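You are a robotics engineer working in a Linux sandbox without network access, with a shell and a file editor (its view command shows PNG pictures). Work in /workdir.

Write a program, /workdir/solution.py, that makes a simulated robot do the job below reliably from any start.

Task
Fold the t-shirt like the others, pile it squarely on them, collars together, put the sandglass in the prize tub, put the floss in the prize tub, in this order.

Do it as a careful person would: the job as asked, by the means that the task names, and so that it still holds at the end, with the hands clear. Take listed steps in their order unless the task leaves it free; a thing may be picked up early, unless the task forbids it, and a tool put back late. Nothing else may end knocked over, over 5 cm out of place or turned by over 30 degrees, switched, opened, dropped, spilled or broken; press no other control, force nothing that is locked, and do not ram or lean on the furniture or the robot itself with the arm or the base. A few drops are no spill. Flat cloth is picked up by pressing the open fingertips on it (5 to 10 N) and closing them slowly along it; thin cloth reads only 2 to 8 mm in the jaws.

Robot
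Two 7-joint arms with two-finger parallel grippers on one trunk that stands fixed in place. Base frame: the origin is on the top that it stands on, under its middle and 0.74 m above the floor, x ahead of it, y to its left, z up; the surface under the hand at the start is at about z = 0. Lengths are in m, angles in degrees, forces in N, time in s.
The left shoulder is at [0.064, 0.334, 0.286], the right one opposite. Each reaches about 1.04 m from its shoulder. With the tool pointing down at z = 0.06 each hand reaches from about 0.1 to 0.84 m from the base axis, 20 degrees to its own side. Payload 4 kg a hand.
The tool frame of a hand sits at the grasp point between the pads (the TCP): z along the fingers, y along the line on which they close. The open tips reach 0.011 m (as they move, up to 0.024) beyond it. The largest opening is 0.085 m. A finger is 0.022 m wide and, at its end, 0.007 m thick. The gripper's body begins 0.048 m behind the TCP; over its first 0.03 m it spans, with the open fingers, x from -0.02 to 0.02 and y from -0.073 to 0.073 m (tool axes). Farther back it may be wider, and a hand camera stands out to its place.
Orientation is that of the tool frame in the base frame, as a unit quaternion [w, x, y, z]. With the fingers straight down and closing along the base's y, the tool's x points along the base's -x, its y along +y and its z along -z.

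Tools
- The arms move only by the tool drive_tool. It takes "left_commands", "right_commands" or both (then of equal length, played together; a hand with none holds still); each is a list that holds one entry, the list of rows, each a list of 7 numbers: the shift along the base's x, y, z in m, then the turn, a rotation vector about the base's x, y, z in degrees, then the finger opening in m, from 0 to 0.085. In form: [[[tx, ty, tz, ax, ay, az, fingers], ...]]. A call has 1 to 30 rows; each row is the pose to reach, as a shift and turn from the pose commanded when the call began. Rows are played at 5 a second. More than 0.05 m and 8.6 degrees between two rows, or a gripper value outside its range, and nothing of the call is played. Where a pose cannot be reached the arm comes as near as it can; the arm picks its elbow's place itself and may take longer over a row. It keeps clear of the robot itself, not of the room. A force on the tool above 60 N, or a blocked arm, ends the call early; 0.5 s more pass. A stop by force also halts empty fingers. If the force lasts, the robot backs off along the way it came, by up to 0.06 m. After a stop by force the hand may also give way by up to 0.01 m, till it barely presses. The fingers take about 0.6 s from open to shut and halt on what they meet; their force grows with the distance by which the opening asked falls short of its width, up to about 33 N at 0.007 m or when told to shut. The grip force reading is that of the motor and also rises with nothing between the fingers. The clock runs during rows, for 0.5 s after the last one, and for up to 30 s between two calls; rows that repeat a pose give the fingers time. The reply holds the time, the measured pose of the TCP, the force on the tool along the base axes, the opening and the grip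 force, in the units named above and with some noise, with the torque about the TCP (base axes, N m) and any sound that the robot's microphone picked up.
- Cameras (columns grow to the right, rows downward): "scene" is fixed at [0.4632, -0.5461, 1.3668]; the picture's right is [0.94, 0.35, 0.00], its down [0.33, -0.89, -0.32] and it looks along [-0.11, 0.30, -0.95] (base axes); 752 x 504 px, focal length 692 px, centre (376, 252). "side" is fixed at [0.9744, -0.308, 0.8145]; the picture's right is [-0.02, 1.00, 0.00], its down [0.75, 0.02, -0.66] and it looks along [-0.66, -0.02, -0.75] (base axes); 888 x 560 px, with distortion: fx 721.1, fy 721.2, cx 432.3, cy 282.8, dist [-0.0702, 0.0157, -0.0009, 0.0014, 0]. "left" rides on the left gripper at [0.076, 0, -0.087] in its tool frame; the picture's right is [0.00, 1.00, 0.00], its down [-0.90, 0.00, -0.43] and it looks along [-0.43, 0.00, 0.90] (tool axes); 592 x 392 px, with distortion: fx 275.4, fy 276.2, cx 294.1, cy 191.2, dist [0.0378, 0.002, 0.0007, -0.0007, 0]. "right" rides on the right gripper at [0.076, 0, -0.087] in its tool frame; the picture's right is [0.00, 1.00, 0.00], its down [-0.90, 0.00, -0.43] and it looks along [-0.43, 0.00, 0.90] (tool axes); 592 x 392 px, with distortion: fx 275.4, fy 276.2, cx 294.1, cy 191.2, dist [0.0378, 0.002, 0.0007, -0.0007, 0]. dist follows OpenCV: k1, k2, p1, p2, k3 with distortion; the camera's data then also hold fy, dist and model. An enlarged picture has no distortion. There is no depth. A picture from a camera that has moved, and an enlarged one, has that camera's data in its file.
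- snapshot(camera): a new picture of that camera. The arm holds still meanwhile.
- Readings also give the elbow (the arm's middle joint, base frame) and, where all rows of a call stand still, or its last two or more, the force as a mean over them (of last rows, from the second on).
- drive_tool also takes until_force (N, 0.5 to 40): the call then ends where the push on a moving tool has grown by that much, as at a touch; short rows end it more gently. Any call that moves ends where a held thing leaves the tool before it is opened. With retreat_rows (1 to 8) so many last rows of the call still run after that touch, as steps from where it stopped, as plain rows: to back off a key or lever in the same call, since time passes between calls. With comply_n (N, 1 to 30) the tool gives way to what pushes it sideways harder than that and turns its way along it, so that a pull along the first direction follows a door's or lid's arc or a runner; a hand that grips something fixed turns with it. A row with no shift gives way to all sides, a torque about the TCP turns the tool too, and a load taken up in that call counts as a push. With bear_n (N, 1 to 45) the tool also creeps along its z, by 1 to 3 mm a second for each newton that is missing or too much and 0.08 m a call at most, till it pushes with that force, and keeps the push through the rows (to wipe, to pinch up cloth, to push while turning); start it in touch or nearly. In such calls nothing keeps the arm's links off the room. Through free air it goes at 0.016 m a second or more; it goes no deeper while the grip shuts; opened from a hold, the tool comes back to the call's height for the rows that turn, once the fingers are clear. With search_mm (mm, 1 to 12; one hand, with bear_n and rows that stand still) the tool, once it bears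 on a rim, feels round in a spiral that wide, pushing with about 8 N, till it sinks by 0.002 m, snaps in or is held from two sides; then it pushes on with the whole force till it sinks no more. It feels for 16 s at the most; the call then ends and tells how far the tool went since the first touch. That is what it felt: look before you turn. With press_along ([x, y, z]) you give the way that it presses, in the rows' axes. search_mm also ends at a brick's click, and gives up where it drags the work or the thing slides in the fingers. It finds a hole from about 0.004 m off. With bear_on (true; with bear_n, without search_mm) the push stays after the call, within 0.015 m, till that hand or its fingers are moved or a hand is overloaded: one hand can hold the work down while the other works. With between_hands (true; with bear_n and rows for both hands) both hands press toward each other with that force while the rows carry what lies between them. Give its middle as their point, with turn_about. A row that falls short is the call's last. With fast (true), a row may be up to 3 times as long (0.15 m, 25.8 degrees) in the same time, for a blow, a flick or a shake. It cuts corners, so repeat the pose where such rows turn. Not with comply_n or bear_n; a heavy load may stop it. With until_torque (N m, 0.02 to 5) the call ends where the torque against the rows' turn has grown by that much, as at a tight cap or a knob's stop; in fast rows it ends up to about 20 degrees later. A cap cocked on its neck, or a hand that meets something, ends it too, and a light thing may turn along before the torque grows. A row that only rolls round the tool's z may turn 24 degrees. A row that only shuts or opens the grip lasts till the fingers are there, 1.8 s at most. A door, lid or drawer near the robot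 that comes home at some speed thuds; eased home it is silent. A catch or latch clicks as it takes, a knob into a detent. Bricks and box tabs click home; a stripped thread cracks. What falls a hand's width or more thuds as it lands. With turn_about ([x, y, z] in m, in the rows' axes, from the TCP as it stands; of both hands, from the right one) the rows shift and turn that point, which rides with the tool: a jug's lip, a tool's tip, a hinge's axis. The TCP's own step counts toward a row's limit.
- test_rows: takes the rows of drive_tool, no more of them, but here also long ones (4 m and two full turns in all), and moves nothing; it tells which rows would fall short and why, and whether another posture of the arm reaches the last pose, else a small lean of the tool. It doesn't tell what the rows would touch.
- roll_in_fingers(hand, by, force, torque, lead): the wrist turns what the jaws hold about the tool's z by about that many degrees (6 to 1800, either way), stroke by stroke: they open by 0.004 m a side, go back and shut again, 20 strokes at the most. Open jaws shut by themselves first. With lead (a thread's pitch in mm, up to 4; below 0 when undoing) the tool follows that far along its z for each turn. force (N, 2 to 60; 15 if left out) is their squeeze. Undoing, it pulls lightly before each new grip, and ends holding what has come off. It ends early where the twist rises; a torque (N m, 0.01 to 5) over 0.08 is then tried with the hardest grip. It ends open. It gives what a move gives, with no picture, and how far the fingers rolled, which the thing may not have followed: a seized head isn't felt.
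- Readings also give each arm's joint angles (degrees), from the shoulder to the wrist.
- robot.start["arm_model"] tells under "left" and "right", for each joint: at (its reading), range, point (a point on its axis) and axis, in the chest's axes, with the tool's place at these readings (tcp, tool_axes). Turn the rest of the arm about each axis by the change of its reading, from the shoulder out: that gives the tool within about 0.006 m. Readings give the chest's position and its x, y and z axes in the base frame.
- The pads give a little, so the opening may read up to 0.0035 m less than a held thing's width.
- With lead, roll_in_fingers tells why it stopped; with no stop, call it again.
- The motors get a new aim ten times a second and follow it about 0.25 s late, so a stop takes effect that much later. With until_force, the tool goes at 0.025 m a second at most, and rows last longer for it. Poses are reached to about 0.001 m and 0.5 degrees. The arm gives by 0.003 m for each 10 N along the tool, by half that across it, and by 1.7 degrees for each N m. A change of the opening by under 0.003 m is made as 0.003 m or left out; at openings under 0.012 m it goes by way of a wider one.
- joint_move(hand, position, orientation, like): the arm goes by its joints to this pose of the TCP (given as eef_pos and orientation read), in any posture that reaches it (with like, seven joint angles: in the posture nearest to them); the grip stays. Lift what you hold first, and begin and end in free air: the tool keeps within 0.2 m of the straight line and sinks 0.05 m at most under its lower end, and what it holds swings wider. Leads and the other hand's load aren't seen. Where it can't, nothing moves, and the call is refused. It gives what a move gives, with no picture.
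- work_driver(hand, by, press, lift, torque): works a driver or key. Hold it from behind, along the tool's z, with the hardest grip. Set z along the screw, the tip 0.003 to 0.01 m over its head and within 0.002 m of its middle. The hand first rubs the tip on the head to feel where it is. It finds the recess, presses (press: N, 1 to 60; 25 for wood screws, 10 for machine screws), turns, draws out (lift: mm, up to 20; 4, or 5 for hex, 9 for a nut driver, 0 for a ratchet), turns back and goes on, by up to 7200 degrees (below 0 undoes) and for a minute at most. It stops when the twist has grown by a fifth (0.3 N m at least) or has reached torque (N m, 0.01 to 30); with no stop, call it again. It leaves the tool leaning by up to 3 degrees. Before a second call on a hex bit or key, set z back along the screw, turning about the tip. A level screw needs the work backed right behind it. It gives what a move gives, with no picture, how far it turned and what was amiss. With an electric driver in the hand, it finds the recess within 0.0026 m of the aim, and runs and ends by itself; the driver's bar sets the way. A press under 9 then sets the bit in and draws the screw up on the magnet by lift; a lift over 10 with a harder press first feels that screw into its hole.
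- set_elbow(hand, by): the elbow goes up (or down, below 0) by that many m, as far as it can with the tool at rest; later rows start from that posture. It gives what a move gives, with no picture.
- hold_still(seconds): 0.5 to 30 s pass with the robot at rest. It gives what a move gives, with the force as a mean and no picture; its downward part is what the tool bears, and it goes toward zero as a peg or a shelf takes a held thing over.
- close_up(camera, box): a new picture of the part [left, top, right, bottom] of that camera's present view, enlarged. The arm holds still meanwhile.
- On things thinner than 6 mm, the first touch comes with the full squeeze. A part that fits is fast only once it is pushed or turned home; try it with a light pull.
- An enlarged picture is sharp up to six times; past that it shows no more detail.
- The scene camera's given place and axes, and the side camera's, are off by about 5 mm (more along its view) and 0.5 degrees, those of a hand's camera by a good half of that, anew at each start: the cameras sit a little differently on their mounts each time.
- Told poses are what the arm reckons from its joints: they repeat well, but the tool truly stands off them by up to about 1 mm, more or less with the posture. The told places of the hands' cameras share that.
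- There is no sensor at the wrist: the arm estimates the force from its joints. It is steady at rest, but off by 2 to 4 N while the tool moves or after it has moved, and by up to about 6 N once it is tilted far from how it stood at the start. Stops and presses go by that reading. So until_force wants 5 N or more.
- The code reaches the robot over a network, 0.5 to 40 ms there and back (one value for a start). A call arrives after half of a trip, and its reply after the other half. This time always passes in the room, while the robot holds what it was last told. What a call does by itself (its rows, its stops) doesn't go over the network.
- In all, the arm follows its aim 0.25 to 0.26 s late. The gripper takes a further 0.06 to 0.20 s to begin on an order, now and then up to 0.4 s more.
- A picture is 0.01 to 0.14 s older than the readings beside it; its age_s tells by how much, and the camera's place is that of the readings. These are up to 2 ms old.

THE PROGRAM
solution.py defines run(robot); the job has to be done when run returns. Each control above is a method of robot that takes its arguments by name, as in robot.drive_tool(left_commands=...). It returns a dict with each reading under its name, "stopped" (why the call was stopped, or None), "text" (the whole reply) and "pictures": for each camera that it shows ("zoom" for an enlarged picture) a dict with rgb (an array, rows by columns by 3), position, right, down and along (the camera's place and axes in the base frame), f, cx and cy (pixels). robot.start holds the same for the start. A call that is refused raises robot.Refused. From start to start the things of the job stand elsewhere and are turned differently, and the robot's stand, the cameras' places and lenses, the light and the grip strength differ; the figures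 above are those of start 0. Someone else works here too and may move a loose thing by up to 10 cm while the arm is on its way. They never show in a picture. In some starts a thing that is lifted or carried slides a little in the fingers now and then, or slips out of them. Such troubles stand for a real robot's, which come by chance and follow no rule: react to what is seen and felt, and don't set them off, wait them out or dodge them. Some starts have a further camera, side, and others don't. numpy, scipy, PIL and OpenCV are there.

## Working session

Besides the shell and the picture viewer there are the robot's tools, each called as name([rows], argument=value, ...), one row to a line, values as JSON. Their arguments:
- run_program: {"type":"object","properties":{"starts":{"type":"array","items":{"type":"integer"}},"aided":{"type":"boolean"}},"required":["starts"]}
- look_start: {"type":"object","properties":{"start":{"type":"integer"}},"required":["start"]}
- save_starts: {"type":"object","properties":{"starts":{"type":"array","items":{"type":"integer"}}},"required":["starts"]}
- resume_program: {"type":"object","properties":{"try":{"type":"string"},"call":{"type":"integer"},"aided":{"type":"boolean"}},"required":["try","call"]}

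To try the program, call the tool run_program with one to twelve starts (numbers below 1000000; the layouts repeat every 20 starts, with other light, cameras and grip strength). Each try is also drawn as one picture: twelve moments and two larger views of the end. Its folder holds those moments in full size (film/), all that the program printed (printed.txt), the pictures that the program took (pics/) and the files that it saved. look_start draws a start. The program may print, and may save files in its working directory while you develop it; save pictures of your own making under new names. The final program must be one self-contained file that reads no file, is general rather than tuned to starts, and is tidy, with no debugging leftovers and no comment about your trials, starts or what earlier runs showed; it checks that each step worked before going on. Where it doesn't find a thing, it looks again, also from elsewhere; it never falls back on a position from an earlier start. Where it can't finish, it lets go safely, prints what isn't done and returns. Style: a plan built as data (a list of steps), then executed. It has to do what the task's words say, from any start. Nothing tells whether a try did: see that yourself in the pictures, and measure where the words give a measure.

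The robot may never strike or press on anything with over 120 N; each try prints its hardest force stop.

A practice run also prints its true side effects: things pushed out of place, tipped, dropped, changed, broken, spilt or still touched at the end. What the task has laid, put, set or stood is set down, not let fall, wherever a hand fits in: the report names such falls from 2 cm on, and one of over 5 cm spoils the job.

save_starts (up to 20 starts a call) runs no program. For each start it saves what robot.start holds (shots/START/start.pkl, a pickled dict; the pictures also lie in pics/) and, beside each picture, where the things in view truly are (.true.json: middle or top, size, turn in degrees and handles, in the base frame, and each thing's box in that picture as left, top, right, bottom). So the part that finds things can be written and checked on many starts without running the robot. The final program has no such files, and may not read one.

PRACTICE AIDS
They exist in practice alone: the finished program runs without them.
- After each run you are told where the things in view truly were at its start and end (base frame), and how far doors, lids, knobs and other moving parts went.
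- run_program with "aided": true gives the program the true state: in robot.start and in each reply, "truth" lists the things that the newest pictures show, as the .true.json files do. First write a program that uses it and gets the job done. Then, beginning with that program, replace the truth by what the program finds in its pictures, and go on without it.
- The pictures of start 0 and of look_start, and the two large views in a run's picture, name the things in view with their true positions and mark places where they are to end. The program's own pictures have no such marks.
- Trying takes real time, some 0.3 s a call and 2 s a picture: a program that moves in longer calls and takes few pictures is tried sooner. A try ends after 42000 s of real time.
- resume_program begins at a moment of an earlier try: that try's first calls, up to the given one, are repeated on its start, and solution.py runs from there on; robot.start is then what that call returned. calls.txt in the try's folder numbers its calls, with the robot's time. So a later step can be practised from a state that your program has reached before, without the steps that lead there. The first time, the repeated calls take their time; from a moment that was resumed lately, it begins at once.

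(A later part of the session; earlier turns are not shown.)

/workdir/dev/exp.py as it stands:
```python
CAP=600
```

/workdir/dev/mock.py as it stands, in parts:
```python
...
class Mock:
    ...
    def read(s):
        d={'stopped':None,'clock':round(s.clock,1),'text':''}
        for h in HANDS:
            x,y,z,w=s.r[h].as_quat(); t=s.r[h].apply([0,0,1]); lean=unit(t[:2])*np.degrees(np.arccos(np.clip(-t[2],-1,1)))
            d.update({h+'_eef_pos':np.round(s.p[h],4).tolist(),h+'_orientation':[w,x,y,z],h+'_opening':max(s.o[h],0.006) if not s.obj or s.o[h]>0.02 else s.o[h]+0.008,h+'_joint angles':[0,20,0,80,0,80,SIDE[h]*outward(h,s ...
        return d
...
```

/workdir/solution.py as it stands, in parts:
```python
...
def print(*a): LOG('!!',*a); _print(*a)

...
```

```bash
cd /workdir && cat dev/shirt.py
```

```text
# ---------------------------------------------------------------- the shirt
# The shirt's frame has its origin in the middle of the hem and its x toward the collar.

BODY = mirrored([(0.0, 0.158), (0.255, 0.158), (0.365, 0.135), (0.43, 0.052), (0.42, 0.0)])
SHIRT = mirrored([(0.0, 0.158), (0.255, 0.158), (0.25, 0.197), (0.328, 0.248), (0.37, 0.185), (0.437, 0.052), (0.426, 0.0)])
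HEM_CORNERS, SLEEVE_TIPS = mirrored([(0.0, 0.158)]), mirrored([(0.3, 0.245)])
LAID_BY_SLEEVES = mirrored([(0.0, 0.158), (0.24, 0.158), (0.28, 0.235), (0.3, 0.22), (0.285, 0.0)])
LAID_ASKEW = np.vstack([mirrored([(0.292, 0.243), (0.378, 0.135), (0.425, 0.051), (0.408, 0.0)]),
                        [(0.222, -0.184), (0.247, -0.158), (0.0, -0.158)]])     # from a sleeve and the opposite corner
NECKLINES = [radius * toward(np.linspace(-half, half, 25)) - (radius, 0)      # the collar's seam in front and behind
             for radius, half in ((0.061, 72), (0.115, 32))]
HALF_WIDTH = 0.09       # of a folded shirt
FLAP = 0.069            # how much of each side is folded in
HOLDS = {"left": 0.065, "right": -0.065}        # how far from its middle line the hands take a folded shirt
BITE = 0.026            # how much of an edge a pinch takes
ON_CLOTH = 0.029        # the height of the TCP when the fingertips just meet flat cloth
PACKET = rectangle(0.0, 0.215, -HALF_WIDTH, HALF_WIDTH)

FOLD_STATIONS = [
    (1.0, 0.03, {"left": (0.02, -0.15), "right": (0.3, -0.2)}),
    (1.0, 0.03, {"right": (0.02, 0.15), "left": (0.3, 0.2)}),
    (1.0, 0.03, {hand: (0.4, b) for hand, b in HOLDS.items()}),
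    (4.0, 0.03, {hand: (-0.015, b) for hand, b in HOLDS.items()}),
]


def folded(outline, sides):
    """An outline with the given sides (-1 right, 1 left) folded in."""
    points = outline_points(outline, 0.004)
    points[:, 1] = np.clip(points[:, 1], -HALF_WIDTH if -1 in sides else -1, HALF_WIDTH if 1 in sides else 1)
    return points


STRIP = folded(BODY, (-1, 1))


@dataclass
class Grip:
    """A pinch: where the fingertips shut and, on an edge, the way into the cloth and the tilt that way,
    which grows by the scoop as they shut. A hand close beside the other must not lean sideways to reach it."""
    xy: np.ndarray
    yaw: float
    opening: float = 0.04
    inward: tuple = (0.0, 0.0)
    tilt: float = 0.0
    scoop: float = 0.0
    close_beside: bool = False

    def pose(self, hand, z, share=1.0):
        """The pose with a share of the opening left; on an edge the inner finger keeps its place."""
        tilt = np.multiply(self.inward, self.tilt + self.scoop * (1 - share))
        stroke, leeway = np.multiply(self.inward, self.opening / 2), self.yaw + 90 * self.close_beside
        lean = least_lean(hand, at([self.xy, self.xy - stroke], ON_CLOTH), leeway, tilt, 15)
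        return on_tips(aim(at(self.xy - share * stroke, z), self.yaw, lean, share * self.opening))

    def hover(self, hand, z):
        pose = self.pose(hand, z)
        return aim(pose[:3], self.yaw, least_lean(hand, pose[:3], wish=pose[4:6], most=30), self.opening)

    def too_far(self, hand):
        pose = self.pose(hand, ON_CLOTH)
        return norm(skeleton(hand, pose[:3], pose[4:6])[1] - SHOULDER[hand]) > UPPER_ARM + FOREARM - 0.005


def edge_grip(edge, inward, yaw, bite=BITE, scoop=0.0):
    """A pinch with one finger down on the table outside an edge, which it sweeps against the other."""
    return Grip(edge + bite * toward(inward), yaw, min(bite + 0.012, OPEN), toward(inward), 5.0 + scoop / 8, scoop)


@dataclass
class Match:
    """How an outline lies on the cloth: the share of it that is covered, and the cloth's share outside it."""
    frame: Frame
    cover: float
    stray: float

    @property
    def fit(self):
        return self.cover - self.stray


class Cloth:
    """The loose shirt as seen from above."""

    def __init__(self, blob, rgb):
        self.mask, self.rgb = filled(blob), rgb
        self.print = print_on(self.mask, blob)
        self.points, self.contour = points_of(self.mask), contour_of(self.mask)
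        self.centre = self.points.mean(0)
        self.outside = distance_to(self.mask) - distance_to(~self.mask)

    def hem_error(self, frame):
        """How far the cloth's edge is at most from the hem and the lower sides of a shirt in this frame."""
        rim = outline_points(rectangle(0.0, 0.2, -0.158, 0.158), 0.01)
        return np.abs(sample(self.outside, frame.world(rim[rim[:, 0] < 0.12]), 1)).max()

    def seams(self):
        """How clearly each place shows a thin dark line, from 0 to 1."""
        shade, inner = np.log(cv2.GaussianBlur(self.rgb[..., 0], (0, 0), 0.8).astype(np.float32) + 4), self.outside < -0.006
        lines = cv2.morphologyEx(shade, cv2.MORPH_BLACKHAT, np.ones((7, 7), np.uint8)) * inner
        return cv2.dilate(np.clip((lines - 3 * np.median(lines[inner])) / 0.04, 0, 1), np.ones((3, 3), np.uint8))

    def face_up(self, frame):
        """Whether the front lies up: the print shows, or the collar is folded over and shows its back."""
        printed = area_of(self.print & painted(frame.world(rectangle(0.17, 0.27, -0.08, 0.08)))) > 0.0005
        if sample(self.mask, frame.world([(0.36, 0.0)])).all():
            return printed
        seams, places = self.seams(), frame.world(inner_points(rectangle(0.11, 0.31, -0.06, 0.06), 0.002))[:, None]
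        front, back = (max(sample(seams, Frame(places, frame.angle + turn).world(line)).mean(1).max()
                           for turn in range(-12, 13, 6)) for line in NECKLINES)
        return back > front and (printed or back > 0.65)

    def sleeves_out(self, frame):
        """Whether neither sleeve is tucked under the shirt, which would cut its shoulder short."""
        return all(side * self.extent(frame, 1, side, (0.355, 0.365)) > 0.16 for side in (1, -1))

    def neck(self, frame):
        """How far to the left of a shirt's middle line its collar lies."""
        local = frame.local(self.contour)
        tips = (local[np.abs(local[:, 1] - 0.052 * side) < 0.03] for side in (1, -1))
        return np.mean([points[np.argmax(points[:, 0] + 0.15 * np.abs(points[:, 1])), 1] for points in tips])

    def bulge(self, frame):
        """By how much the sleeves stand out at most from the folded-in sides of a shirt, and where."""
        found = []
        for side, a in itertools.product((1, -1), np.arange(0.29, 0.36, 0.01)):
            b = self.extent(frame, 1, side, (a - 0.005, a + 0.005))
            found.append((side * (b - self.edge(frame, side, 0.22, 0.27)), a, b))
        return max(found)

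    def tip_near(self, place, within=0.045):
        """The outermost point of the cloth near a place."""
        away = norm(self.contour - place)
        near = self.contour[away <= max(within, away.min() + 0.01)]
        return near[np.argmax(near @ unit(place - self.centre))]

    def tip_grip(self, tip):
        """A pinch on a tip, across the line from there into the cloth."""
        inward = unit(self.points[norm(self.points - tip) < 0.05].mean(0) - tip)
        return Grip(tip + 0.018 * inward, heading(inward))

    def hem_grips(self, frame):
        """Pinches on the hem next to its left and right corners."""
        left, right = (self.tip_near(corner, 0.03) for corner in frame.world(HEM_CORNERS))
        hem, inset = Frame((left + right) / 2, heading(left - right) - 90), norm(left - right) / 2 - 0.018
        return [edge_grip(hem.world((self.extent(hem, 0, -1, (b - 0.008, b + 0.008)), b)), hem.angle, hem.angle + 90)
                for b in (inset, -inset)]

    def extent(self, frame, axis, sign, band):
        """How far the cloth reaches along one of a frame's axes, within a band of the other."""
        local = frame.local(self.points)
        inside = local[(local[:, 1 - axis] >= min(band)) & (local[:, 1 - axis] <= max(band))]
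        if len(inside) < 50:
            raise Spoiled("there is no cloth where the shirt should lie")
        return sign * np.percentile(sign * inside[:, axis], 99.8)

    def edge(self, frame, side, start, end):
        """Where a side's edge runs for the most part between two places along a frame."""
        return np.median([self.extent(frame, 1, side, (a, a + 0.01)) for a in np.arange(start, end, 0.01)])

    def match(self, core, whole, about=None):
        """Lays an outline on the cloth, at any angle or about a given one; all but its core may be tucked away."""
        rim = np.vstack([outline_points(core, 0.008), outline_points(whole, 0.008)])
        inner = inner_points(whole, 0.014)
        near_edge, soft_mask = np.exp(-(self.outside / 0.009) ** 2), np.clip(0.5 - self.outside / 0.016, 0, 1)

        def score(frame):
            return 0.5 * sample(near_edge, frame.world(rim), 1).mean(-1) + sample(soft_mask, frame.world(inner), 1).mean(-1)

        shifts = np.array(list(itertools.product(np.arange(-0.06, 0.061, 0.012), repeat=2)))
        guesses = []
        for angle in range(0, 360, 6) if about is None else about + np.arange(-24, 25, 6):
            origins = Frame(self.centre + shifts, angle).world(-inner.mean(0))
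            scores = score(Frame(origins[:, None], angle))
            guesses.append((scores.max(), *origins[np.argmax(scores)] * 200, angle))
        fits = [optimize.minimize(lambda p: -score(Frame(p[:2] / 200, p[2])), guess[1:], method="Nelder-Mead",
                                  options={"initial_simplex": guess[1:] + np.eye(4, 3), "xatol": 0.05})
                for guess in sorted(guesses)[-4:]]
        x, y, angle = min(fits, key=lambda fit: fit.fun).x
        frame = Frame(np.array([x, y]) / 200, wrap(angle))
        core_mask = painted(frame.world(core))
        stray = self.mask & ~grown(painted(frame.world(whole)), 0.012)
        return Match(frame, area_of(core_mask & (self.outside < 0.006)) / area_of(core_mask),
                     area_of(stray) / area_of(core_mask))


@dataclass
class Pile:
    """The folded shirts: the frame is in their middle, with x from the collars to the fold."""
    frame: Frame
    length: float
    width: float
    top: float

    def zone(self, margin):
        a, b = self.length / 2 + margin, self.width / 2 + margin
        return painted(self.frame.world(rectangle(-a, a, -b, b)))


def folded_shirts(rgb, seen):
    """The patches of a top view that are wholly in view and look like a folded shirt, each with its print."""
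    cloth, found = orange(rgb) & seen, []
    for blob in blobs(cloth, 0.015):
        mask = filled(blob)
        _, length, width = enclosing_box(contour_of(mask))
        tooth = print_on(mask, cloth)
        if tooth.any() and area_of(mask) > 0.83 * length * width and 0.15 < width < length < 0.28:
            found.append((mask, tooth))
    return found


# ---------------------------------------------------------------- looking

class Eyes:
    """Takes pictures with the hands' cameras."""

    def __init__(self, robot, arms):
        self.robot, self.arms, self.gain = robot, arms, {}

    def picture(self, hand, box=CLEAR_BOX):
        picture = dict(self.robot.close_up(camera=hand, box=box)["pictures"]["zoom"])
        rgb = np.asarray(picture["rgb"], np.uint8)
        if hand not in self.gain:
            self.gain[hand] = 110 / table_colour(rgb)
        picture["rgb"] = np.clip(rgb * self.gain[hand], 0, 255).astype(np.uint8)
        return picture

    @staticmethod
    def view(hands, xy, height, yaws):
        """The hand and pose that best bring a camera straight over a place, as high as asked if that is in reach."""
        options = []
        for hand, yaw, z in itertools.product(hands, yaws, height - np.arange(0, 0.15, 0.02)):
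            pose = aim((0, 0, 0), yaw, -12 * toward(yaw))
            pose[:3] = at(xy, max(z, 0.26)) - tool_rotation(pose).apply(CAMERA_ON_TOOL)
            cost = strain(hand, pose[:3], pose[4:6]) + 0.4 * (height - z) + 3e-4 * abs(yaw - 180)
            options.append((cost + abs(within_wrist(hand, pose, yaw) - yaw) - 0.02 * SIDE[hand] * xy[1], hand, pose))
        return min(options, key=lambda option: option[0])[1:]

    def look(self, xy, height, hands=HANDS, yaws=(180, 135, 225, 90, 270)):
        """A picture from above a place, with the other hand out of the way."""
        hand, pose = self.view(hands, xy, height, yaws)
        if not self.arms.laden[hand]:
            pose[6] = OPEN
        self.arms.travel({hand: pose, OTHER[hand]: rest_pose(OTHER[hand])})
        return self.picture(hand)

    def look_with_both(self, x, spread):
        goals = dict(self.view([hand], (x, SIDE[hand] * spread), 0.63, [180]) for hand in HANDS)
        for pose in goals.values():
            pose[6] = OPEN
        self.arms.travel(goals)
        return [self.picture(hand) for hand in HANDS]


def rest_pose(hand):
    return aim((0.46, SIDE[hand] * 0.37, 0.26), 180.0, (0.0, 0.0))
```

```bash
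cd /workdir && sed -n 1,340p dev/job.py
```

```text
# ---------------------------------------------------------------- handling cloth

HOVER = 0.16            # the height at which empty hands come over their work
HANG = 0.16             # how far from its fold a folded shirt is pinched
THIN, THICK = 0.0012, 0.0048        # the least jaw opening on one layer of cloth, and on a whole folded shirt
SWEEP = 0.035           # how far the fingers smooth an edge that they have laid down
COLLAR_STROKE = [(-0.045, 0.14), (-0.045, 0.055), (-0.135, 0.046), (-0.135, 0.12)]   # along the pile, over its top
CAMERAS_APART = {"left": 270.0, "right": 90.0}      # yaws that let the hands work side by side
SIGNS = {"tub": (green, 0.002), "sandglass": (purple, 0.00012), "floss": (blue, 0.00012)}    # colour, least area
PLACES = np.array(list(itertools.product(np.arange(0.14, 0.72, 0.015), np.arange(-0.39, 0.4, 0.015))))


@dataclass
class Prize:
    """A small thing: how high it stands, and where it goes in the tub, from the tub's middle."""
    height: float
    spot: tuple
    neighbour: str


PRIZES = {"sandglass": Prize(0.07, (0.026, 0.017), "floss"), "floss": Prize(0.042, (0.02, 0.008), "sandglass")}
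FLOOR, RIM = 0.006, 0.037       # the heights of the tub's and the tray's floors, and of the tub's rim


@dataclass
class Sling:
    """Cloth in one or two hands: a frame between them, and each hand's offset and yaw in that frame."""
    frame: Frame
    offset: dict
    yaw: dict

    @staticmethod
    def of(grips, frame):
        return Sling(frame, {hand: frame.local(grip.xy) for hand, grip in grips.items()},
                     {hand: grip.yaw - frame.angle for hand, grip in grips.items()})

    def path(self, *stops, z=ON_CLOTH):
        """The legs through some stops (frame, height, outward lean, longest step); a repeated stop is a pause."""
        now, legs = np.r_[self.frame.origin, z, self.frame.angle, 0.0], []
        for frame, z, lean, step in stops:
            goal = np.r_[frame.origin, z, frame.angle, lean]
            count = math.ceil(max(norm((goal - now)[:3]) / step, abs(goal[3] - now[3]) / 12, 1))
            for p in np.linspace(now, goal, count + 1)[1:]:
                places = {hand: at(Frame(p[:2], p[3]).world(offset), p[2]) for hand, offset in self.offset.items()}
                legs.append({hand: on_tips(easy(hand, place, p[3] + self.yaw[hand], lean=p[4]))
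                             for hand, place in places.items()})
            now = goal
        return legs

    def laying(self, centre, target, length, spare=0.0, turn=0.4, peel=False, z=ON_CLOTH):
        """The legs that hang cloth of some length up over its centre, with a share of the turn made, and draw it down
        until the hands stand at the target; the spare part of its length is let down in a heap first. Dragged off
        the table, sleeves fall to the upper side; peeled off, they fall to the lower one, as a turned-over shirt needs."""
        start, first = self.frame, target.ahead(length - spare + 0.045)
        way, turn = centre - start.origin, turn * (target.angle - start.angle)
        lift = [(Frame(start.origin + 0.3 * way, start.angle), max(z, 0.17), 0, 0.06)]
        if peel:
            lift = [(Frame(start.origin + 0.15 * way, start.angle), 0.24, 0, 0.06),
                    (Frame(start.origin + 0.33 * unit(way), start.angle + turn / 2), length, 0, 0.06)]
        high = (Frame((centre + first.origin) / 2, start.angle + turn), length + 0.055, 0, 0.07)
        hanging, down = (first, length + 0.05, 0, 0.05), (target, 0.031, 0, 0.04)
        return self.path(*lift, high, hanging, hanging, (first, length - spare + 0.05, 0, 0.05),
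                         (target.ahead(0.06), 0.072, 0, 0.06), down, down, z=z)


@dataclass
class Lay:
    """A way to lay the shirt: with these pinches, so that the start frame between them becomes the target."""
    cost: float
    grips: dict
    start: Frame
    target: Frame
    spare: float = 0.0
    turns_over: bool = False


def pair_frame(grips, left_side=1):
    """The frame between two hands' pinches that has the left hand on the given side of its x."""
    left, right = (grips[hand].xy for hand in HANDS)
    return Frame((left + right) / 2, 90 + wrap(heading(left - right) - 90) - 90 * left_side)


def grip_effort(grips):
    """How awkward it is to reach two pinches; with the arms well crossed it cannot be done."""
    points = {hand: grip.xy for hand, grip in grips.items()}
    crossing = max(points["right"][1] - points["left"][1], 0)
    if crossing > 0.11 or any(grip.too_far(hand) for hand, grip in grips.items()):
        return np.inf
    return effort(TABLE, [(2.0, ON_CLOTH, points)]) + 0.6 * crossing


def laying_stations(held, length, spare=0.0):
    hanging = {hand: np.add(xy, (length - spare + 0.04, 0)) for hand, xy in held.items()}
    return [(0.5, 0.03, held), (1.3, length + 0.05, hanging)]


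def drape(span, depth, width):
    """The room that hanging cloth takes when it is drawn down onto the table."""
    return mirrored([(-0.02, span / 2 + 0.03), (0.7 * depth, width / 2), (depth, min(0.12, width / 2))])


class Job:
    """The robot's knowledge of the table and the skills that the plan's steps call."""

    def __init__(self, robot):
        self.arms = Arms(robot)
        self.eyes = Eyes(robot, self.arms)
        self.room = self.edge = self.pile = self.shirt = None
        self.places = {}

    # ---- the table

    def survey(self):
        """Finds the things on the table and the free room between them."""
        for x, spread in ((0.49, 0.22), (0.4, 0.2), (0.56, 0.32)):
            pictures = self.eyes.look_with_both(x, spread)
            rgb, seen = top_view(pictures)
            edge = far_edge(rgb, seen)
            seen &= painted(rectangle(0.1, edge + 0.05, -0.7, 0.7))
            things = {name: blobs(colour(rgb) & seen, least) for name, (colour, least) in SIGNS.items()}
            piles = [mask for mask, _ in folded_shirts(rgb, seen)]
            if all(things.values()) and (piles or self.pile):
                break
        else:
            raise Trouble("not everything on the table can be found")
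        self.places.update({name: points_of(found[0]).mean(0) for name, found in things.items()})
        if piles:
            leftmost = max((points_of(mask).mean(0) for mask in piles), key=lambda xy: xy[1])
            if self.pile is None or 0.04 < norm(leftmost - self.pile.frame.origin) < 0.15:
                self.measure_pile(leftmost)
        loose = blobs(orange(rgb) & seen & ~self.pile.zone(0.05), 0.004)
        self.places["shirt"] = points_of(loose[0]).mean(0) if loose else None
        taken = (self.pile.zone(0.015) | things["tub"][0] | grown(things["sandglass"][0] | things["floss"][0], 0.03)
                 | painted(rectangle(0.0, 0.07, -0.75, 0.75)))
        for hand in HANDS:
            taken |= painted(SHOULDER[hand][:2] + 0.06 * toward(np.arange(0, 360, 30)))
        self.room, self.edge = distance_to(taken) - distance_to(~taken), edge

    def clearance(self, points, overhang=0.0):
        """How far points are from the things on the table and from its far edge."""
        return np.minimum(sample(self.room, points), self.edge + 0.015 + overhang - points[..., 0])

    def measure_pile(self, xy):
        """Measures the pile from straight above; the first time a fingertip also feels how high it is."""
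        for height in (0.5, 0.6, 0.55, 0.62):
            picture = self.eyes.look(xy, height, ["left"])
            found = folded_shirts(*top_view([picture], 0.05))
            if found:
                mask, tooth = min(found, key=lambda shirt: norm(points_of(shirt[0]).mean(0) - xy))
                xy = points_of(mask).mean(0)
                if norm(xy - picture["position"][:2]) < 0.06:
                    break
        if not found:
            raise Trouble("the pile is not in view")
        top, eye = self.pile.top if self.pile else self.feel_height("left", xy), picture["position"]
        outline, mark = (eye[:2] + (points - eye[:2]) * (eye[2] - top) / (eye[2] - 0.05)
                         for points in (contour_of(mask), points_of(tooth)))
        frame, length, width = enclosing_box(outline)
        frame.angle = wrap(frame.angle + 180 * (frame.local(mark).mean(0)[0] < 0))
        self.pile = Pile(frame, length, width, top)

    def feel_height(self, hand, xy):
        above = easy(hand, at(xy, 0.135), 180.0, 0.0)
        if not (self.arms.travel({hand: above}) and self.touch_down(hand, 0.035, 0.003)):
            raise Trouble("the pile's height cannot be felt")
        top = self.arms.position(hand)[2] - TIP
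        self.arms.move({hand: above}, fast=True)
        return top

    def see_cloth(self, z=0.005):
        """Looks at the loose shirt, from further places as long as it is not wholly in view."""
        xy, pictures = self.places["shirt"], []
        for _ in range(4):
            xy = np.clip(xy, (0.28, -0.45), (0.6, 0.45))
            pictures.append(self.eyes.look(xy, 0.63))
            rgb, seen = top_view(pictures, z)
            found = blobs(orange(rgb) & seen & ~self.pile.zone(0.01), 0.01)
            found = [blob for blob in found if area_of(blob & ~self.pile.zone(0.06)) > 0.003]
            if not found:
                raise Spoiled("the shirt is not where it was left")
            cloth = Cloth(found[0], rgb)
            cut = cloth.contour[sample(distance_to(~seen), cloth.contour) < 0.004]
            if not len(cut):
                break
            xy = (cut[np.argmax(norm(cut - xy))] + cloth.centre) / 2
        self.places["shirt"] = (cloth.points.min(0) + cloth.points.max(0)) / 2
        return cloth

    def find_places(self, footprint, stations, angles, sway, overhang=0.0):
        """The best frame for each angle as (cost, frame), cheapest first: the footprint and the hands at the first station
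        have room, all stations are easy to reach, and cloth that sways so far about the second spares the sandglass."""
        points = np.vstack([outline_points(footprint, 0.03), inner_points(footprint, 0.05)])
        down, hanging = (np.array(list(holds.values())) for _, _, holds in stations[:2])
        places = []
        for angle in angles:
            frames = Frame(PLACES[:, None], angle)
            room, hand_room = (self.clearance(frames.world(part), overhang).min(1) for part in (points, down))
            gap = norm(frames.world(hanging).mean(1) - self.places["sandglass"])
            cost = (2 * np.maximum(0.025 - room, 0) + 0.15 * np.maximum(0.08 - room, 0) + 3 * np.maximum(0.06 - hand_room, 0)
                    + np.maximum(sway - gap, 0) + 5e-5 * abs(wrap(angle, 90)))
            likely = np.argsort(cost)[:400]
            cost = cost[likely] + effort(Frame(PLACES[likely], angle), stations)
            places.append((cost.min(), Frame(PLACES[likely[np.argmin(cost)]], angle)))
        return sorted(places, key=lambda place: place[0])

    def has_room(self, grips):
        return self.clearance(np.array([grip.xy for grip in grips])).min() > 0.025

    # ---- taking cloth up and laying it down

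    def approach(self, grips, paths, level=0.0):
        """Brings the hands over their pinches; gives the first of some paths that is in reach from there, or None."""
        rest = {hand: rest_pose(hand) for hand in HANDS}
        above = {hand: grip.hover(hand, level + HOVER) for hand, grip in grips.items()}
        down = {hand: grip.pose(hand, level + ON_CLOTH) for hand, grip in grips.items()}
        if self.arms.travel(rest | above):
            for legs in paths:
                if self.arms.reaches(down, *legs):
                    return legs
        self.arms.travel(rest)
        return None

    def pinch(self, grips, level=0.0, least=THIN):
        """Presses the open fingertips on the cloth and closes them slowly along it."""
        z = level + ON_CLOTH
        self.arms.move(*({hand: grip.pose(hand, height) for hand, grip in grips.items()} for height in (z + 0.03, z)),
                       fast=True)
        closing = [{hand: grip.pose(hand, z, share) + np.r_[0.0006, 0.0006, np.zeros(5)] * (-1) ** k
                    for hand, grip in grips.items()} for k, share in enumerate((0.75, 0.5, 0.3, 0.0, 0.0))]
        self.arms.move({hand: aim() for hand in grips} | {"rows": 2}, *closing, bear_n=7)
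        self.arms.laden.update({hand: True for hand in grips})
        if len(self.holders(least)) < len(grips):
            self.release(grips, 0.03, -SWEEP * np.mean([grip.inward for grip in grips.values()], 0), 0.01)
            raise Trouble("the fingers missed the cloth or a part of it")

    def holders(self, least=THIN):
        return [hand for hand in HANDS if self.arms.laden[hand] and self.arms.opening(hand) > least]

    def release(self, hands, opening=0.03, sweep=(0.0, 0.0), rise=0.0):
        """Opens the hands and lifts them; a sweep before that smooths a pinched edge out."""
        swept, clear = {"step": 0.015 + rise / 2}, {}
        for hand in hands:
            pose = self.arms.pose[hand]
            end = pose[:3] + at(sweep, rise)
            swept[hand] = aim(end, lean=least_lean(hand, end, wish=pose[4:6], most=10))
            clear[hand] = easy(hand, end + (0.12 - rise) * UP, pose[3])
        if not self.arms.move({hand: aim(grip=opening) for hand in hands}, *[swept] * any(sweep), clear, fast=True):
            self.arms.move(clear, fast=True)
        self.arms.laden.update({hand: False for hand in hands})

    def carry(self, legs, least=THIN):
        """Moves held cloth; if that fails, what is still held is laid down in the open."""
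        hands = self.holders()
        if not self.arms.move(*legs, fast=True) or self.holders(least) != hands:
            self.lay_aside()
            raise Spoiled("the shirt slipped or the arms were held up")

    def lay_aside(self):
        keeper = self.holders()[:1]
        free = [hand for hand in HANDS if self.arms.laden[hand] and hand not in keeper]
        if free:
            self.release(free)
            self.arms.travel({hand: rest_pose(hand) for hand in free})
        for hand in keeper:
            pose = self.arms.pose[hand].copy()
            for _, target in self.strand_places(hand):
                sling = Sling.of({hand: Grip(pose[:2], pose[3])}, Frame(pose[:2], target.angle))
                legs = sling.laying(pose[:2], target, 0.49, z=pose[2])
                if self.arms.reaches(*legs) and self.arms.move(*legs, fast=True):
                    self.release(keeper)
                    return

    def lay(self, cloth, options, length):
        """Lays the shirt in the easiest of some ways that is in reach; gives where the hands let go."""
        for option in sorted((option for option in options if option.cost < np.inf), key=lambda option: option.cost)[:12]:
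            start, target = option.start, option.target
            ends = {hand: target.world(start.local(grip.xy)) for hand, grip in option.grips.items()}
            grips = {hand: replace(grip, yaw=best_yaw(hand, grip.yaw, [(grip.xy, 0), (ends[hand], target.angle - start.angle)]))
                     for hand, grip in option.grips.items()}
            legs = self.approach(grips, (Sling.of(grips, start).laying(cloth.centre, target, length, option.spare, turn, peel)
                                         for peel in (True, False)[not option.turns_over:] for turn in (0.4, 0.8)))
            if legs:
                self.pinch(grips)
                self.carry(legs)
                by_edge = any(grip.tilt for grip in grips.values())
                self.release(grips, 0.024 if by_edge else 0.04, -SWEEP * by_edge * toward(target.angle))
                self.places["shirt"] = target.world(((length - option.spare) / 2 - 0.02, 0.0))
                return list(ends.values())
        return None

    # ---- spreading

    def strand_places(self, hand):
        stations = laying_stations({hand: (0.0, 0.0)}, 0.49) + [(0.5, 0.03, {hand: (0, 0), OTHER[hand]: (0.46, 0)})]
        return self.find_places(drape(0.02, 0.5, 0.2), stations, -90 * SIDE[hand] + np.arange(-70, 71, 10), 0.22)

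    def lay_by_tip(self, cloth, away_from):
        """Hangs the shirt from its farthest tip and draws it out; the end that trails is then a true corner."""
        tips, options = cloth.contour[::3], []
        for hand in HANDS:
            merit = (norm(tips - away_from) - 2 * np.maximum(0.05 - self.clearance(tips), 0)
                     - 3 * strain(hand, at(tips, ON_CLOTH)) - 0.01 * np.abs(tips[:, 1] - SHOULDER[hand][1]))
            grip = cloth.tip_grip(tips[np.argmax(merit)])
            places = self.strand_places(hand)[:4]
            options += [Lay(0.3 * cost - merit.max(), {hand: grip},
                            Frame(grip.xy, target.angle + wrap(grip.yaw - target.angle)), target) for cost, target in places]
        return self.lay(cloth, options, 0.49)

    def lay_by_corners(self, cloth, corners):
        """Hangs the shirt from two of its tips and draws it down toward the robot."""
        grips = [cloth.tip_grip(corner) for corner in corners]
        if not self.has_room(grips):
            return None
        span = norm(grips[0].xy - grips[1].xy)
        stations = laying_stations({hand: (0.0, SIDE[hand] * span / 2) for hand in HANDS}, 0.33)
        stations.append((0.7, 0.03, {hand: (0.29, SIDE[hand] * 0.15) for hand in HANDS}))
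        places = self.find_places(drape(span, 0.33, 0.38), stations, range(-50, 51, 10), 0.28)
        orders = [dict(zip(hands, grips)) for hands in itertools.permutations(HANDS)]
        return self.lay(cloth, [Lay(cost + grip_effort(taken), taken, pair_frame(taken), target)
                                for taken in orders for cost, target in places[:4]], 0.33)

    def hem_places(self, half, side, turns_over):
        """The groups of places for a lay by the hem, with the left hand on one side: (added cost, spare length, places).
        Turning the shirt over may tuck a sleeve under it, so that is rather done on the way than in the last lay."""
        held = {hand: (BITE, side * SIDE[hand] * half) for hand in HANDS}
        if side > 0:
            stations = laying_stations(held, 0.42) + FOLD_STATIONS
            yield 0.7 * turns_over, 0.0, self.find_places(SHIRT, stations, range(-40, 41, 5), 0.36)
        next_holds = [held] if side > 0 else [held, {hand: held[OTHER[hand]] for hand in HANDS}]
        for spare in (0.0, 0.08):
            stations = laying_stations(held, 0.42, spare) + [(2.0, 0.03, holds) for holds in next_holds]
            footprint = np.vstack([np.minimum(SHIRT, (0.44 - spare, 1)), HEM_CORNERS[::-1] - (0.02, 0)])
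            angles = (-80, -70, -60, 60, 70, 80) if side > 0 else (90, 100, 260, 270)
            yield 0.5 + spare / 2, spare, self.find_places(footprint, stations, angles, 0.3, 0.06)

    def lay_by_hem(self, cloth, frame):
        """Lays the shirt face down from its hem's corners: ready to fold, or else turned part of the way toward that."""
        grips = cloth.hem_grips(frame)
        if not self.has_room(grips):
```

```bash
cd /workdir && sed -n 341,660p dev/job.py; cat dev/plan.py; cat dev/e10.py
```

```text
            return None
        half, face_up, options = norm(grips[0].xy - grips[1].xy) / 2, cloth.face_up(frame), []
        for hands, side in zip(itertools.permutations(HANDS), (-1, 1) if face_up else (1, -1)):
            taken = dict(zip(hands, grips))
            start, reaching = pair_frame(taken, side), grip_effort(taken)
            if reaching < np.inf:
                options += [Lay(cost + added + reaching + 3e-4 * abs(target.angle - start.angle), taken, start,
                                target.ahead(BITE), spare, face_up)
                            for added, spare, places in self.hem_places(half, side, face_up) for cost, target in places[:4]]
        return self.lay(cloth, options, 0.42)

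    def take_off_pile(self):
        """Takes a badly piled shirt back onto the table."""
        grips = {"left": Grip(self.pile.frame.origin, 180.0)}
        lift = [{"left": easy("left", at(self.pile.frame.origin, 0.4), 180.0), "step": 0.04}]
        if not self.approach(grips, [lift], self.pile.top):
            raise Trouble("the shirt on the pile is out of reach")
        self.pinch(grips, self.pile.top + 0.006)
        self.carry(lift)
        self.lay_aside()
        raise Trouble("the shirt had to be taken off the pile")

    def spread(self):
        """Unfolds the shirt corner by corner until it lies flat and face down with its hem toward the robot."""
        self.survey()
        if self.places["shirt"] is None:
            self.take_off_pile()
        done, ends = [None], []
        for _ in range(24):
            cloth = self.see_cloth()
            laid_by_hem = done[-1] == "hem"
            whole = cloth.match(BODY, SHIRT, heading(cloth.centre - np.mean(ends, 0)) if laid_by_hem else None)
            frame = whole.frame
            flat = whole.cover > 0.985 and whole.stray < 0.012 and cloth.hem_error(frame) < 0.02 and cloth.sleeves_out(frame)
            if flat and not cloth.face_up(frame) and abs(frame.angle) < 50 and effort(frame, FOLD_STATIONS) < 0.12:
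                self.shirt = frame
                return
            for how, lay, handle in self.next_lays(cloth, whole, [cloth.tip_near(end) for end in ends], done):
                ends = lay(cloth, handle)
                if ends:
                    done.append(how)
                    break
            else:
                raise Trouble("no way to lay the shirt is in reach")
        raise Trouble("the shirt does not come to lie flat")

    def next_lays(self, cloth, whole, ends, done):
        """The lays that suit the cloth's shape, the most advanced first: (name, skill, what it takes hold of)."""
        shapes = [whole] + [cloth.match(outline, outline)
                            for outline in (LAID_BY_SLEEVES, LAID_ASKEW, LAID_ASKEW * (1, -1)) if 0.45 < whole.cover < 0.9]
        hem = min((shape.frame for shape in shapes[:2]), key=cloth.hem_error)
        again = done[-1] == "hem" and abs(hem.angle) < 50
        if cloth.hem_error(hem) < (0.02 if again else 0.03) and whole.cover > 0.62 and done[-4:] != ["hem"] * 4:
            yield "hem", self.lay_by_hem, hem
        best = max(shapes, key=lambda shape: shape.fit)
        if best.fit > 0.68 and done[-1] != "tip" and done[-2:] != ["sleeves"] * 2:
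            yield "sleeves", self.lay_by_corners, [cloth.tip_near(tip) for tip in best.frame.world(SLEEVE_TIPS)]
        if done[-1] == "ends":
            trailing = cloth.contour[np.argmax(np.abs((cloth.contour - ends[0]) @ leftward(ends[1] - ends[0])))]
            partner = ends[int(norm(trailing - ends[1]) > norm(trailing - ends[0]) + 0.08)]
            yield "trailing", self.lay_by_corners, [partner, cloth.tip_near(trailing, 0.03)]
        anchor = ends[0] if done[-1] == "tip" else cloth.centre
        farthest = cloth.contour[np.argmax(norm(cloth.contour - anchor))]
        if done[-1] == "tip" and norm(farthest - anchor) > 0.43:
            yield "ends", self.lay_by_corners, [anchor, farthest]
        yield "tip", self.lay_by_tip, anchor

    # ---- folding

    def see_shirt(self, core, whole, z, least_cover=0.93, most_stray=0.04):
        """Looks at the shirt, which must have the given outline, and updates its frame."""
        cloth = self.see_cloth(z)
        match = cloth.match(core, whole, self.shirt.angle)
        if match.cover < least_cover or match.stray > most_stray:
            raise Spoiled("the shirt has not the shape that it should have by now")
        self.shirt = match.frame
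        return cloth

    def fold_over(self, starts, ends, yaws, inward, end_height, arc=0.88, bite=BITE):
        """Lays an edge over from the start points to the end points, in the shirt's frame, with the cloth hanging plumb."""
        inward, grips, legs = self.shirt.angle + inward, {}, []
        for hand, xy in starts.items():
            xy = self.shirt.world(xy)
            grips[hand] = edge_grip(xy, inward, within_wrist(hand, xy, self.shirt.angle + yaws[hand]), bite)
        if len(grips) == 2 and norm(grips["left"].xy - grips["right"].xy) < 0.18:
            grips = {hand: replace(grip, close_beside=True) for hand, grip in grips.items()}
        ways = {hand: self.shirt.world(xy) - bite * toward(inward) - grips[hand].xy for hand, xy in ends.items()}
        count = 2 * max(3, round(max(map(norm, ways.values())) / 0.05))
        for share in np.linspace(0, 1, count + 1)[np.r_[1:count + 1, count]]:
            low, rise = ON_CLOTH + (end_height - ON_CLOTH) * share, arc * min(share, 1 - share)
            legs.append({hand: on_tips(easy(hand, at(grip.xy + ways[hand] * share, low + rise * norm(ways[hand])), grip.yaw))
                         for hand, grip in grips.items()})
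        if not self.approach(grips, [legs]):
            raise Spoiled("the fold is out of reach")
        self.pinch(grips)
        self.carry(legs)
        self.release(grips, 0.024, SWEEP * toward(inward))

    def fold_side(self, side, done):
        """Folds one side with its sleeve onto the back; the sides that are done lie folded already."""
        cloth = self.see_shirt(folded(BODY, done), folded(SHIRT, done), 0.005)
        local = self.shirt.local(cloth.contour)
        sleeve = local[(local[:, 0] > 0.3) & (local[:, 0] < 0.33)]
        tip = sleeve[np.argmax(sleeve @ (0.1, side))]
        near, far = HANDS if side < 0 else HANDS[::-1]
        starts = {near: (0.018, cloth.extent(self.shirt, 1, side, (0.01, 0.035))), far: tip - (0.0, 0.004 * side)}
        crease = cloth.edge(self.shirt, side, 0.02, 0.16) - side * FLAP
        toward_neck = np.clip(0.8 * (cloth.neck(self.shirt) + side * HALF_WIDTH - crease), -0.01, 0.01)
        creases = {near: crease, far: crease + toward_neck}
        ends = {hand: (a, 2 * creases[hand] - b) for hand, (a, b) in starts.items()}
        self.fold_over(starts, ends, {near: 180, far: 180}, -90 * side, 0.036)

    def tuck_in(self):
        """Folds in what still sticks out at the sides, such as a sleeve that lay under the shirt."""
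        for _ in range(3):
            excess, a, b = self.see_shirt(STRIP, STRIP, 0.01).bulge(self.shirt)
            if excess < 0.009:
                return
            hand, side = ("left", 1) if b > 0 else ("right", -1)
            self.fold_over({hand: (a, b)}, {hand: (a, side * 0.03)}, {hand: 180}, -90 * side, 0.042, bite=min(excess, BITE))
        raise Spoiled("something keeps sticking out at the side")

    def fold_half(self):
        """Folds the hem over onto the shoulders."""
        cloth = self.see_shirt(STRIP, STRIP, 0.01)
        shoulders = cloth.extent(self.shirt, 0, 1, (-HALF_WIDTH, HALF_WIDTH)) - 0.014
        starts = {hand: (cloth.extent(self.shirt, 0, -1, (b - 0.01, b + 0.01)), b) for hand, b in HOLDS.items()}
        self.fold_over(starts, {hand: (shoulders, b) for hand, b in HOLDS.items()}, CAMERAS_APART, 0, 0.044, 0.95)
        self.places["shirt"] = self.shirt.world((0.32, 0.0))

    def pile_up(self):
        """Lifts the folded shirt by its open end and draws it down onto the pile, fold first and front up."""
        self.measure_pile(self.pile.frame.origin)
        cloth = self.see_shirt(PACKET, PACKET, 0.015, 0.9, 0.06)
        frame, top = self.shirt, self.pile.top
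        self.check_square(cloth, frame.ahead(PACKET[:, 0].mean()))
        line = cloth.extent(frame, 0, -1, (-0.07, 0.07)) + HANG
        edges = {hand: cloth.extent(frame, 0, 1, (b - 0.01, b + 0.01)) for hand, b in HOLDS.items()}
        grips = {hand: edge_grip(frame.world((a, HOLDS[hand])), frame.angle + 180, frame.angle + CAMERAS_APART[hand],
                                 a - line, scoop=8) for hand, a in edges.items()}
        start, end = frame.ahead(line), self.pile.frame.ahead(0.1 - HANG)
        over, down = (end.ahead(0.225), top + 0.275, 0, 0.05), (end, top + 0.037, 10, 0.03)
        hanging = [(start.ahead(-0.045), 0.13, 0, 0.04), (start.ahead(-0.155), 0.25, 0, 0.05),
                   (start.ahead(-0.165), top + 0.275, 0, 0.05)]
        sling = Sling.of(grips, start)
        legs = sling.path(*hanging, *[over] * 6, (end.ahead(0.215), top + 0.216, 0, 0.03),
                          (end.ahead(0.06), top + 0.086, 6, 0.03), down, down)
        if not self.approach(grips, [legs]):
            raise Trouble("the way to the pile is out of reach")
        self.pinch(grips, least=THICK)
        lifted = len(sling.path(*hanging))
        self.carry(legs[:lifted], 0.9 * THICK)
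        self.carry(legs[lifted:])
        self.release(HANDS, 0.03, -0.04 * toward(end.angle), 0.015)
        self.smooth_collar()
        self.check_pile()

    def smooth_collar(self):
        """Strokes the piled shirt's collar flat with the spread fingertips of one hand."""
        frame, top = self.pile.frame, self.pile.top
        above, down, end, clear = (on_tips(easy("left", at(frame.world((a, 0.0)), top + z), frame.angle + 180, 0.07))
                                   for a, z in COLLAR_STROKE)
        if self.arms.travel({"left": above, "right": rest_pose("right")}):
            self.arms.move({"left": down, "step": 0.03}, {"left": down}, {"left": end, "step": 0.015}, {"left": clear})

    def check_pile(self):
        """Makes sure that the shirt lies square on the pile with its print smooth and in its place."""
        picture = self.eyes.look(self.pile.frame.origin, 0.52, ["left"])
        rgb, seen = top_view([picture], self.pile.top + 0.012)
        found = blobs(orange(rgb) & seen & self.pile.zone(0.15), 0.015)
        if not found:
            raise Spoiled("the pile is not in view")
        cloth, frame = Cloth(found[0], rgb), self.pile.frame
        self.check_square(cloth, frame)
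        tooth = frame.local(points_of(cloth.print))
        if area_of(cloth.print) < 0.0043 or (np.abs(tooth.mean(0) - (0.038, 0)) > (0.024, 0.02)).any():
            raise Spoiled("the front of the folded shirt is not smooth and straight")

    def check_square(self, cloth, frame):
        """Makes sure that cloth is a folded shirt of the pile's size, square about a frame's origin."""
        outline, size = frame.local(cloth.contour), np.array([self.pile.length, self.pile.width]) + 0.01
        if (np.abs(outline) > size / 2 + 0.021).any():
            raise Spoiled("the folded shirt does not lie square")
        edges = {side: cloth.edge(frame, side, -0.08, 0.08) for side in (1, -1)}
        sticking_out = max((side * (outline[:, 1] - b)).max() for side, b in edges.items())
        if edges[1] - edges[-1] > size[1] + 0.02 or sticking_out > 0.015:
            raise Spoiled("something sticks out of the folded shirt")

    # ---- the prizes

    def sign_of(self, name, picture, z, near):
        """The points of a thing's colour in a picture, taken at the height z, or None."""
        rgb, seen = top_view([picture], z)
        colour, least = SIGNS[name]
        found = blobs(colour(rgb) & seen & (distance_to(painted(near + rectangle(0, RES, 0, RES))) < 0.2), least / 2)
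        if not found:
            return None
        close = grown(found[0], 0.055)
        return np.vstack([points_of(blob) for blob in found if (blob & close).any()])

    def find(self, name, z, hand="right"):
        """Brings the camera straight over a thing; gives its box, with the picture."""
        for _ in range(6):
            picture = self.eyes.look(self.places[name], z + 0.26, [hand])
            points = self.sign_of(name, picture, z, self.places[name])
            if points is None:
                self.survey()
                continue
            frame, length, width = enclosing_box(points)
            off, self.places[name] = norm(frame.origin - self.places[name]), frame.origin
            if off < 0.015:
                return frame, length, width, picture
        raise Trouble(f"the {name} cannot be found")

    def still_at(self, name, hand, z, frame, length, width):
        """Whether a thing, seen from where the hand is now, still lies in its box."""
        points = self.sign_of(name, self.eyes.picture(hand, NEAR_BOX), z, frame.origin)
        if points is None:
            return False
        inside = (np.abs(frame.local(points)) < (length / 2 + 0.008, width / 2 + 0.008)).all(1)
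        return inside.mean() > (0.9 if name == "tub" else 0.4)

    def touch_down(self, hand, z, step):
        """Lowers a hand to a height or until it meets something; tells if it met something."""
        self.arms.move({hand: aim(at(self.arms.pose[hand], z)), "step": step}, until_force=6)
        return bool(self.arms.last["stopped"])

    def grasp(self, name, hand):
        """Takes a prize across its narrow side; gives its height and the height of the TCP over its foot."""
        prize = PRIZES[name]
        frame, length, width, picture = self.find(name, FLOOR + prize.height, hand)
        slim = length > 1.45 * width
        standing = slim == (name == "floss")
        height = prize.height if standing else 0.022
        if not standing:
            frame, length, width = enclosing_box(self.sign_of(name, picture, height, frame.origin))
        neighbour = self.sign_of(prize.neighbour, picture, RIM, frame.origin)
        way = frame.angle if slim or not standing or neighbour is None else heading(neighbour.mean(0) - frame.origin)
        level = FLOOR + max(height - 0.01, 0.024)
        hover = easy(hand, at(frame.origin, FLOOR + height + 0.06), best_yaw(hand, way, [(frame.origin, 0)]), OPEN)
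        if not self.arms.travel({hand: hover}):
            raise Trouble(f"the hand does not get to the {name}")
        if not self.still_at(name, hand, FLOOR + height, frame, length, width):
            raise Trouble(f"the {name} has moved")
        self.arms.move({hand: aim(at(frame.origin, FLOOR + height + 0.035), grip=min(width + 0.026, OPEN))})
        if self.touch_down(hand, level, 0.005) and self.arms.position(hand)[2] > level + 0.008:
            self.release([hand], OPEN)
            raise Trouble(f"the fingers met something on their way to the {name}")
        shut = max(width - 0.012, 0.0)
        self.arms.move({hand: aim(grip=shut), "rows": 2})
        self.arms.laden[hand] = True
        if self.arms.opening(hand) < shut + 0.003:
            self.release([hand], width + 0.026)
            raise Trouble(f"the fingers missed the {name}")
        return self.arms.position(hand)[2] - FLOOR

    def check_held(self, name, hand):
        if self.arms.opening(hand) < self.arms.pose[hand][6] + 0.003:
            self.release([hand], 0.05)
            raise Trouble(f"the {name} slipped from the fingers")

    def in_tub(self, name, tub, picture):
        points = self.sign_of(name, picture, RIM, tub.origin)
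        return points is not None and (np.abs(tub.local(points.mean(0))) < (0.052, 0.048)).all()

    def spots_in_tub(self, name, tub, picture):
        """The prize's spots in the tub's quarters, in the tub's frame, the one farthest from the other prize first."""
        prize = PRIZES[name]
        other = self.places[prize.neighbour]
        if self.in_tub(prize.neighbour, tub, picture):
            other = self.sign_of(prize.neighbour, picture, RIM, tub.origin)
        spots = np.array(list(itertools.product((1, -1), repeat=2))) * prize.spot
        return sorted(spots, key=lambda spot: -np.min(norm(tub.world(spot) - other)))

    def put_in_tub(self, name):
        """Sets a prize down on the tub's floor and makes sure that it is there."""
        hand = "right"
        tub, length, width, picture = self.find("tub", RIM, hand)
        if self.in_tub(name, tub, picture):
            return
        spots = self.spots_in_tub(name, tub, picture)
        hang = self.grasp(name, hand)
        high = FLOOR + PRIZES["sandglass"].height + hang + 0.025
        for _ in range(6):
            xy = tub.world(spots[0])
            for pose in (aim(at(self.arms.pose[hand], high)), easy(hand, at(xy, high), best_yaw(hand, tub.angle, [(xy, 0)]))):
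                self.arms.move({hand: pose})
                self.check_held(name, hand)
            if not self.still_at("tub", hand, RIM, tub, length, width):
                moved, length, width, _ = self.find("tub", RIM, hand)
                tub = Frame(moved.origin, tub.angle + wrap(moved.angle - tub.angle, 180))
                continue
            self.touch_down(hand, FLOOR + hang - 0.005, 0.005)
            self.check_held(name, hand)
            if self.arms.position(hand)[2] < FLOOR + hang + 0.02:
                break
            spots = spots[1:] + spots[:1]
        else:
            raise Trouble(f"there is no room in the tub for the {name}")
        self.release([hand], self.arms.opening(hand) + 0.012)
        self.places[name] = xy
        tub, _, _, picture = self.find("tub", RIM, hand)
        if not self.in_tub(name, tub, picture):
            raise Trouble(f"the {name} is not in the tub")

    def stand_clear(self):
        """Lets go of whatever is held, low over the table, and takes the hands away."""
        for hand in HANDS:
            if self.arms.laden[hand]:
                self.touch_down(hand, 0.035, 0.005)
                self.release([hand], 0.05)
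        self.arms.travel({hand: rest_pose(hand) for hand in HANDS})


# ---------------------------------------------------------------- the plan

@dataclass
class Step:
    what: str
    skill: object
    arguments: tuple = ()
    tries: int = 4


PLAN = [
    Step("spread the t-shirt face down", Job.spread, tries=8),
    Step("fold in its right side", Job.fold_side, (-1, ())),
    Step("fold in its left side", Job.fold_side, (1, (-1,))),
    Step("tuck in what sticks out", Job.tuck_in),
    Step("fold it in half", Job.fold_half),
    Step("lay it on the pile", Job.pile_up),
    Step("put the sandglass in the prize tub", Job.put_in_tub, ("sandglass",), tries=6),
    Step("put the floss in the prize tub", Job.put_in_tub, ("floss",), tries=6),
]


def run(robot):
    """Works through the plan; a step that fails is tried again, and a spoiled shirt starts the plan anew."""
    job, index, failures = Job(robot), 0, [0] * len(PLAN)
    while index < len(PLAN):
        step = PLAN[index]
        try:
            step.skill(job, *step.arguments)
            index += 1
        except (Trouble, robot.Refused) as trouble:
            print(f"{step.what}: {trouble}")
            failures[index] += 1
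            job.stand_clear()
            if failures[index] >= step.tries:
                print("Not done:", "; ".join(rest.what for rest in PLAN[index:]))
                return
            if isinstance(trouble, Spoiled):
                index = 0
    job.stand_clear()
import re as _re2, os as _os
def run(robot):
    global COLLAR_STROKE
    s=_os.getcwd().split('start')[-1]
    l=[l for l in open(f'/workdir/runs/025_start{s}/log.txt') if 'pile Pile' in l][1]
    x,y,a,L,W,top=map(float,_re2.findall(r'-?\d+\.\d*',l))
    job=Job(robot); job.pile=Pile(Frame(np.array([x,y]),a),L,W,top)
    for z0,z1 in ((0.056,0.048),(0.054,0.045),(0.052,0.042)):
        COLLAR_STROKE=[(-0.045,0.14),(-0.045,z0),(-0.135,z1),(-0.135,0.12)]
        job.smooth_collar()
        try: job.check_pile()
        except Trouble as e: print(e)
```

```bash
cd /workdir && dev/full.sh dev/exp.py && (timeout 500 python3 dev/mock.py 20 37 2>&1 | tail -20); cat dev/base.py dev/see.py dev/shirt.py dev/job.py dev/plan.py > solution.py; awk 'length>125 {print FILENAME": "FNR": "length}' solution.py; python3 -m pyflakes solution.py 2>&1 | head; python3 - <<'E'
import ast,re
src=open('/workdir/solution.py').read()
t=ast.parse(src)
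names=set()
for n in ast.walk(t):
    if isinstance(n,(ast.FunctionDef,ast.ClassDef)): names.add(n.name)
for n in t.body:
    if isinstance(n,ast.Assign):
        for m in ast.walk(n.targets[0]):
            if isinstance(m,ast.Name): names.add(m.id)
print([n for n in names if len(re.findall(r'\b'+n+r'\b',src))<2])
E
```

```text
20 clock 179 cpu 34 lays 5 {'lay4': (0.022, 'left', [0.27, 0.08, 0.31], 5), 'lay1': (0.026, 'right', [0.35, -0.21, 0.28], 4), 'lay2': (0.027, 'right', [0.36, -0.19, 0.31], 5), 'lay3': (0.043, 'right', [0.31, -0.16, 0.31], 5)} lean 56 effort 0.0
20 clock 180 cpu 60 lays 5 {'lay3': (0.045, 'right', [0.33, -0.17, 0.34], 6), 'lay4': (0.022, 'left', [0.27, 0.08, 0.31], 5), 'lay1': (0.026, 'right', [0.35, -0.21, 0.28], 4), 'lay2': (0.027, 'right', [0.36, -0.19, 0.31], 5)} lean 56 effort 0.0
37 clock 185 cpu 61 lays 5 {'lay4': (0.051, 'left', [0.2, 0.08, 0.34], 6), 'fold': (0.052, 'right', [0.32, -0.16, 0.42], 7), 'lay1': (0.036, 'left', [0.36, 0.22, 0.31], 5), 'lay2': (0.036, 'left', [0.36, 0.22, 0.31], 5), 'pile': (0.035, 'left', [0.42, 0.3, 0.47], 12), 'lay3': (0.028, 'left', [0.37, 0.17, 0.42], 7), '': (0.023, 'left', [0.43, 0.32, 0.49], 12)} lean 71 effort 0.008
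37 clock 187 cpu 69 lays 5 {'lay4': (0.051, 'left', [0.2, 0.08, 0.34], 6), 'lay3': (0.03, 'left', [0.24, 0.22, 0.42], 30), 'fold': (0.053, 'right', [0.32, -0.16, 0.42], 7), 'lay1': (0.036, 'left', [0.36, 0.22, 0.31], 5), 'lay2': (0.036, 'left', [0.36, 0.22, 0.31], 5), 'pile': (0.035, 'left', [0.42, 0.3, 0.47], 12), '': (0.023, 'left', [0.43, 0.32, 0.49], 12)} lean 71 effort 0.008
solution.py: 996: 128
solution.py: 998: 126
solution.py: 1343: 126
python3.13: No module named pyflakes
[]
```

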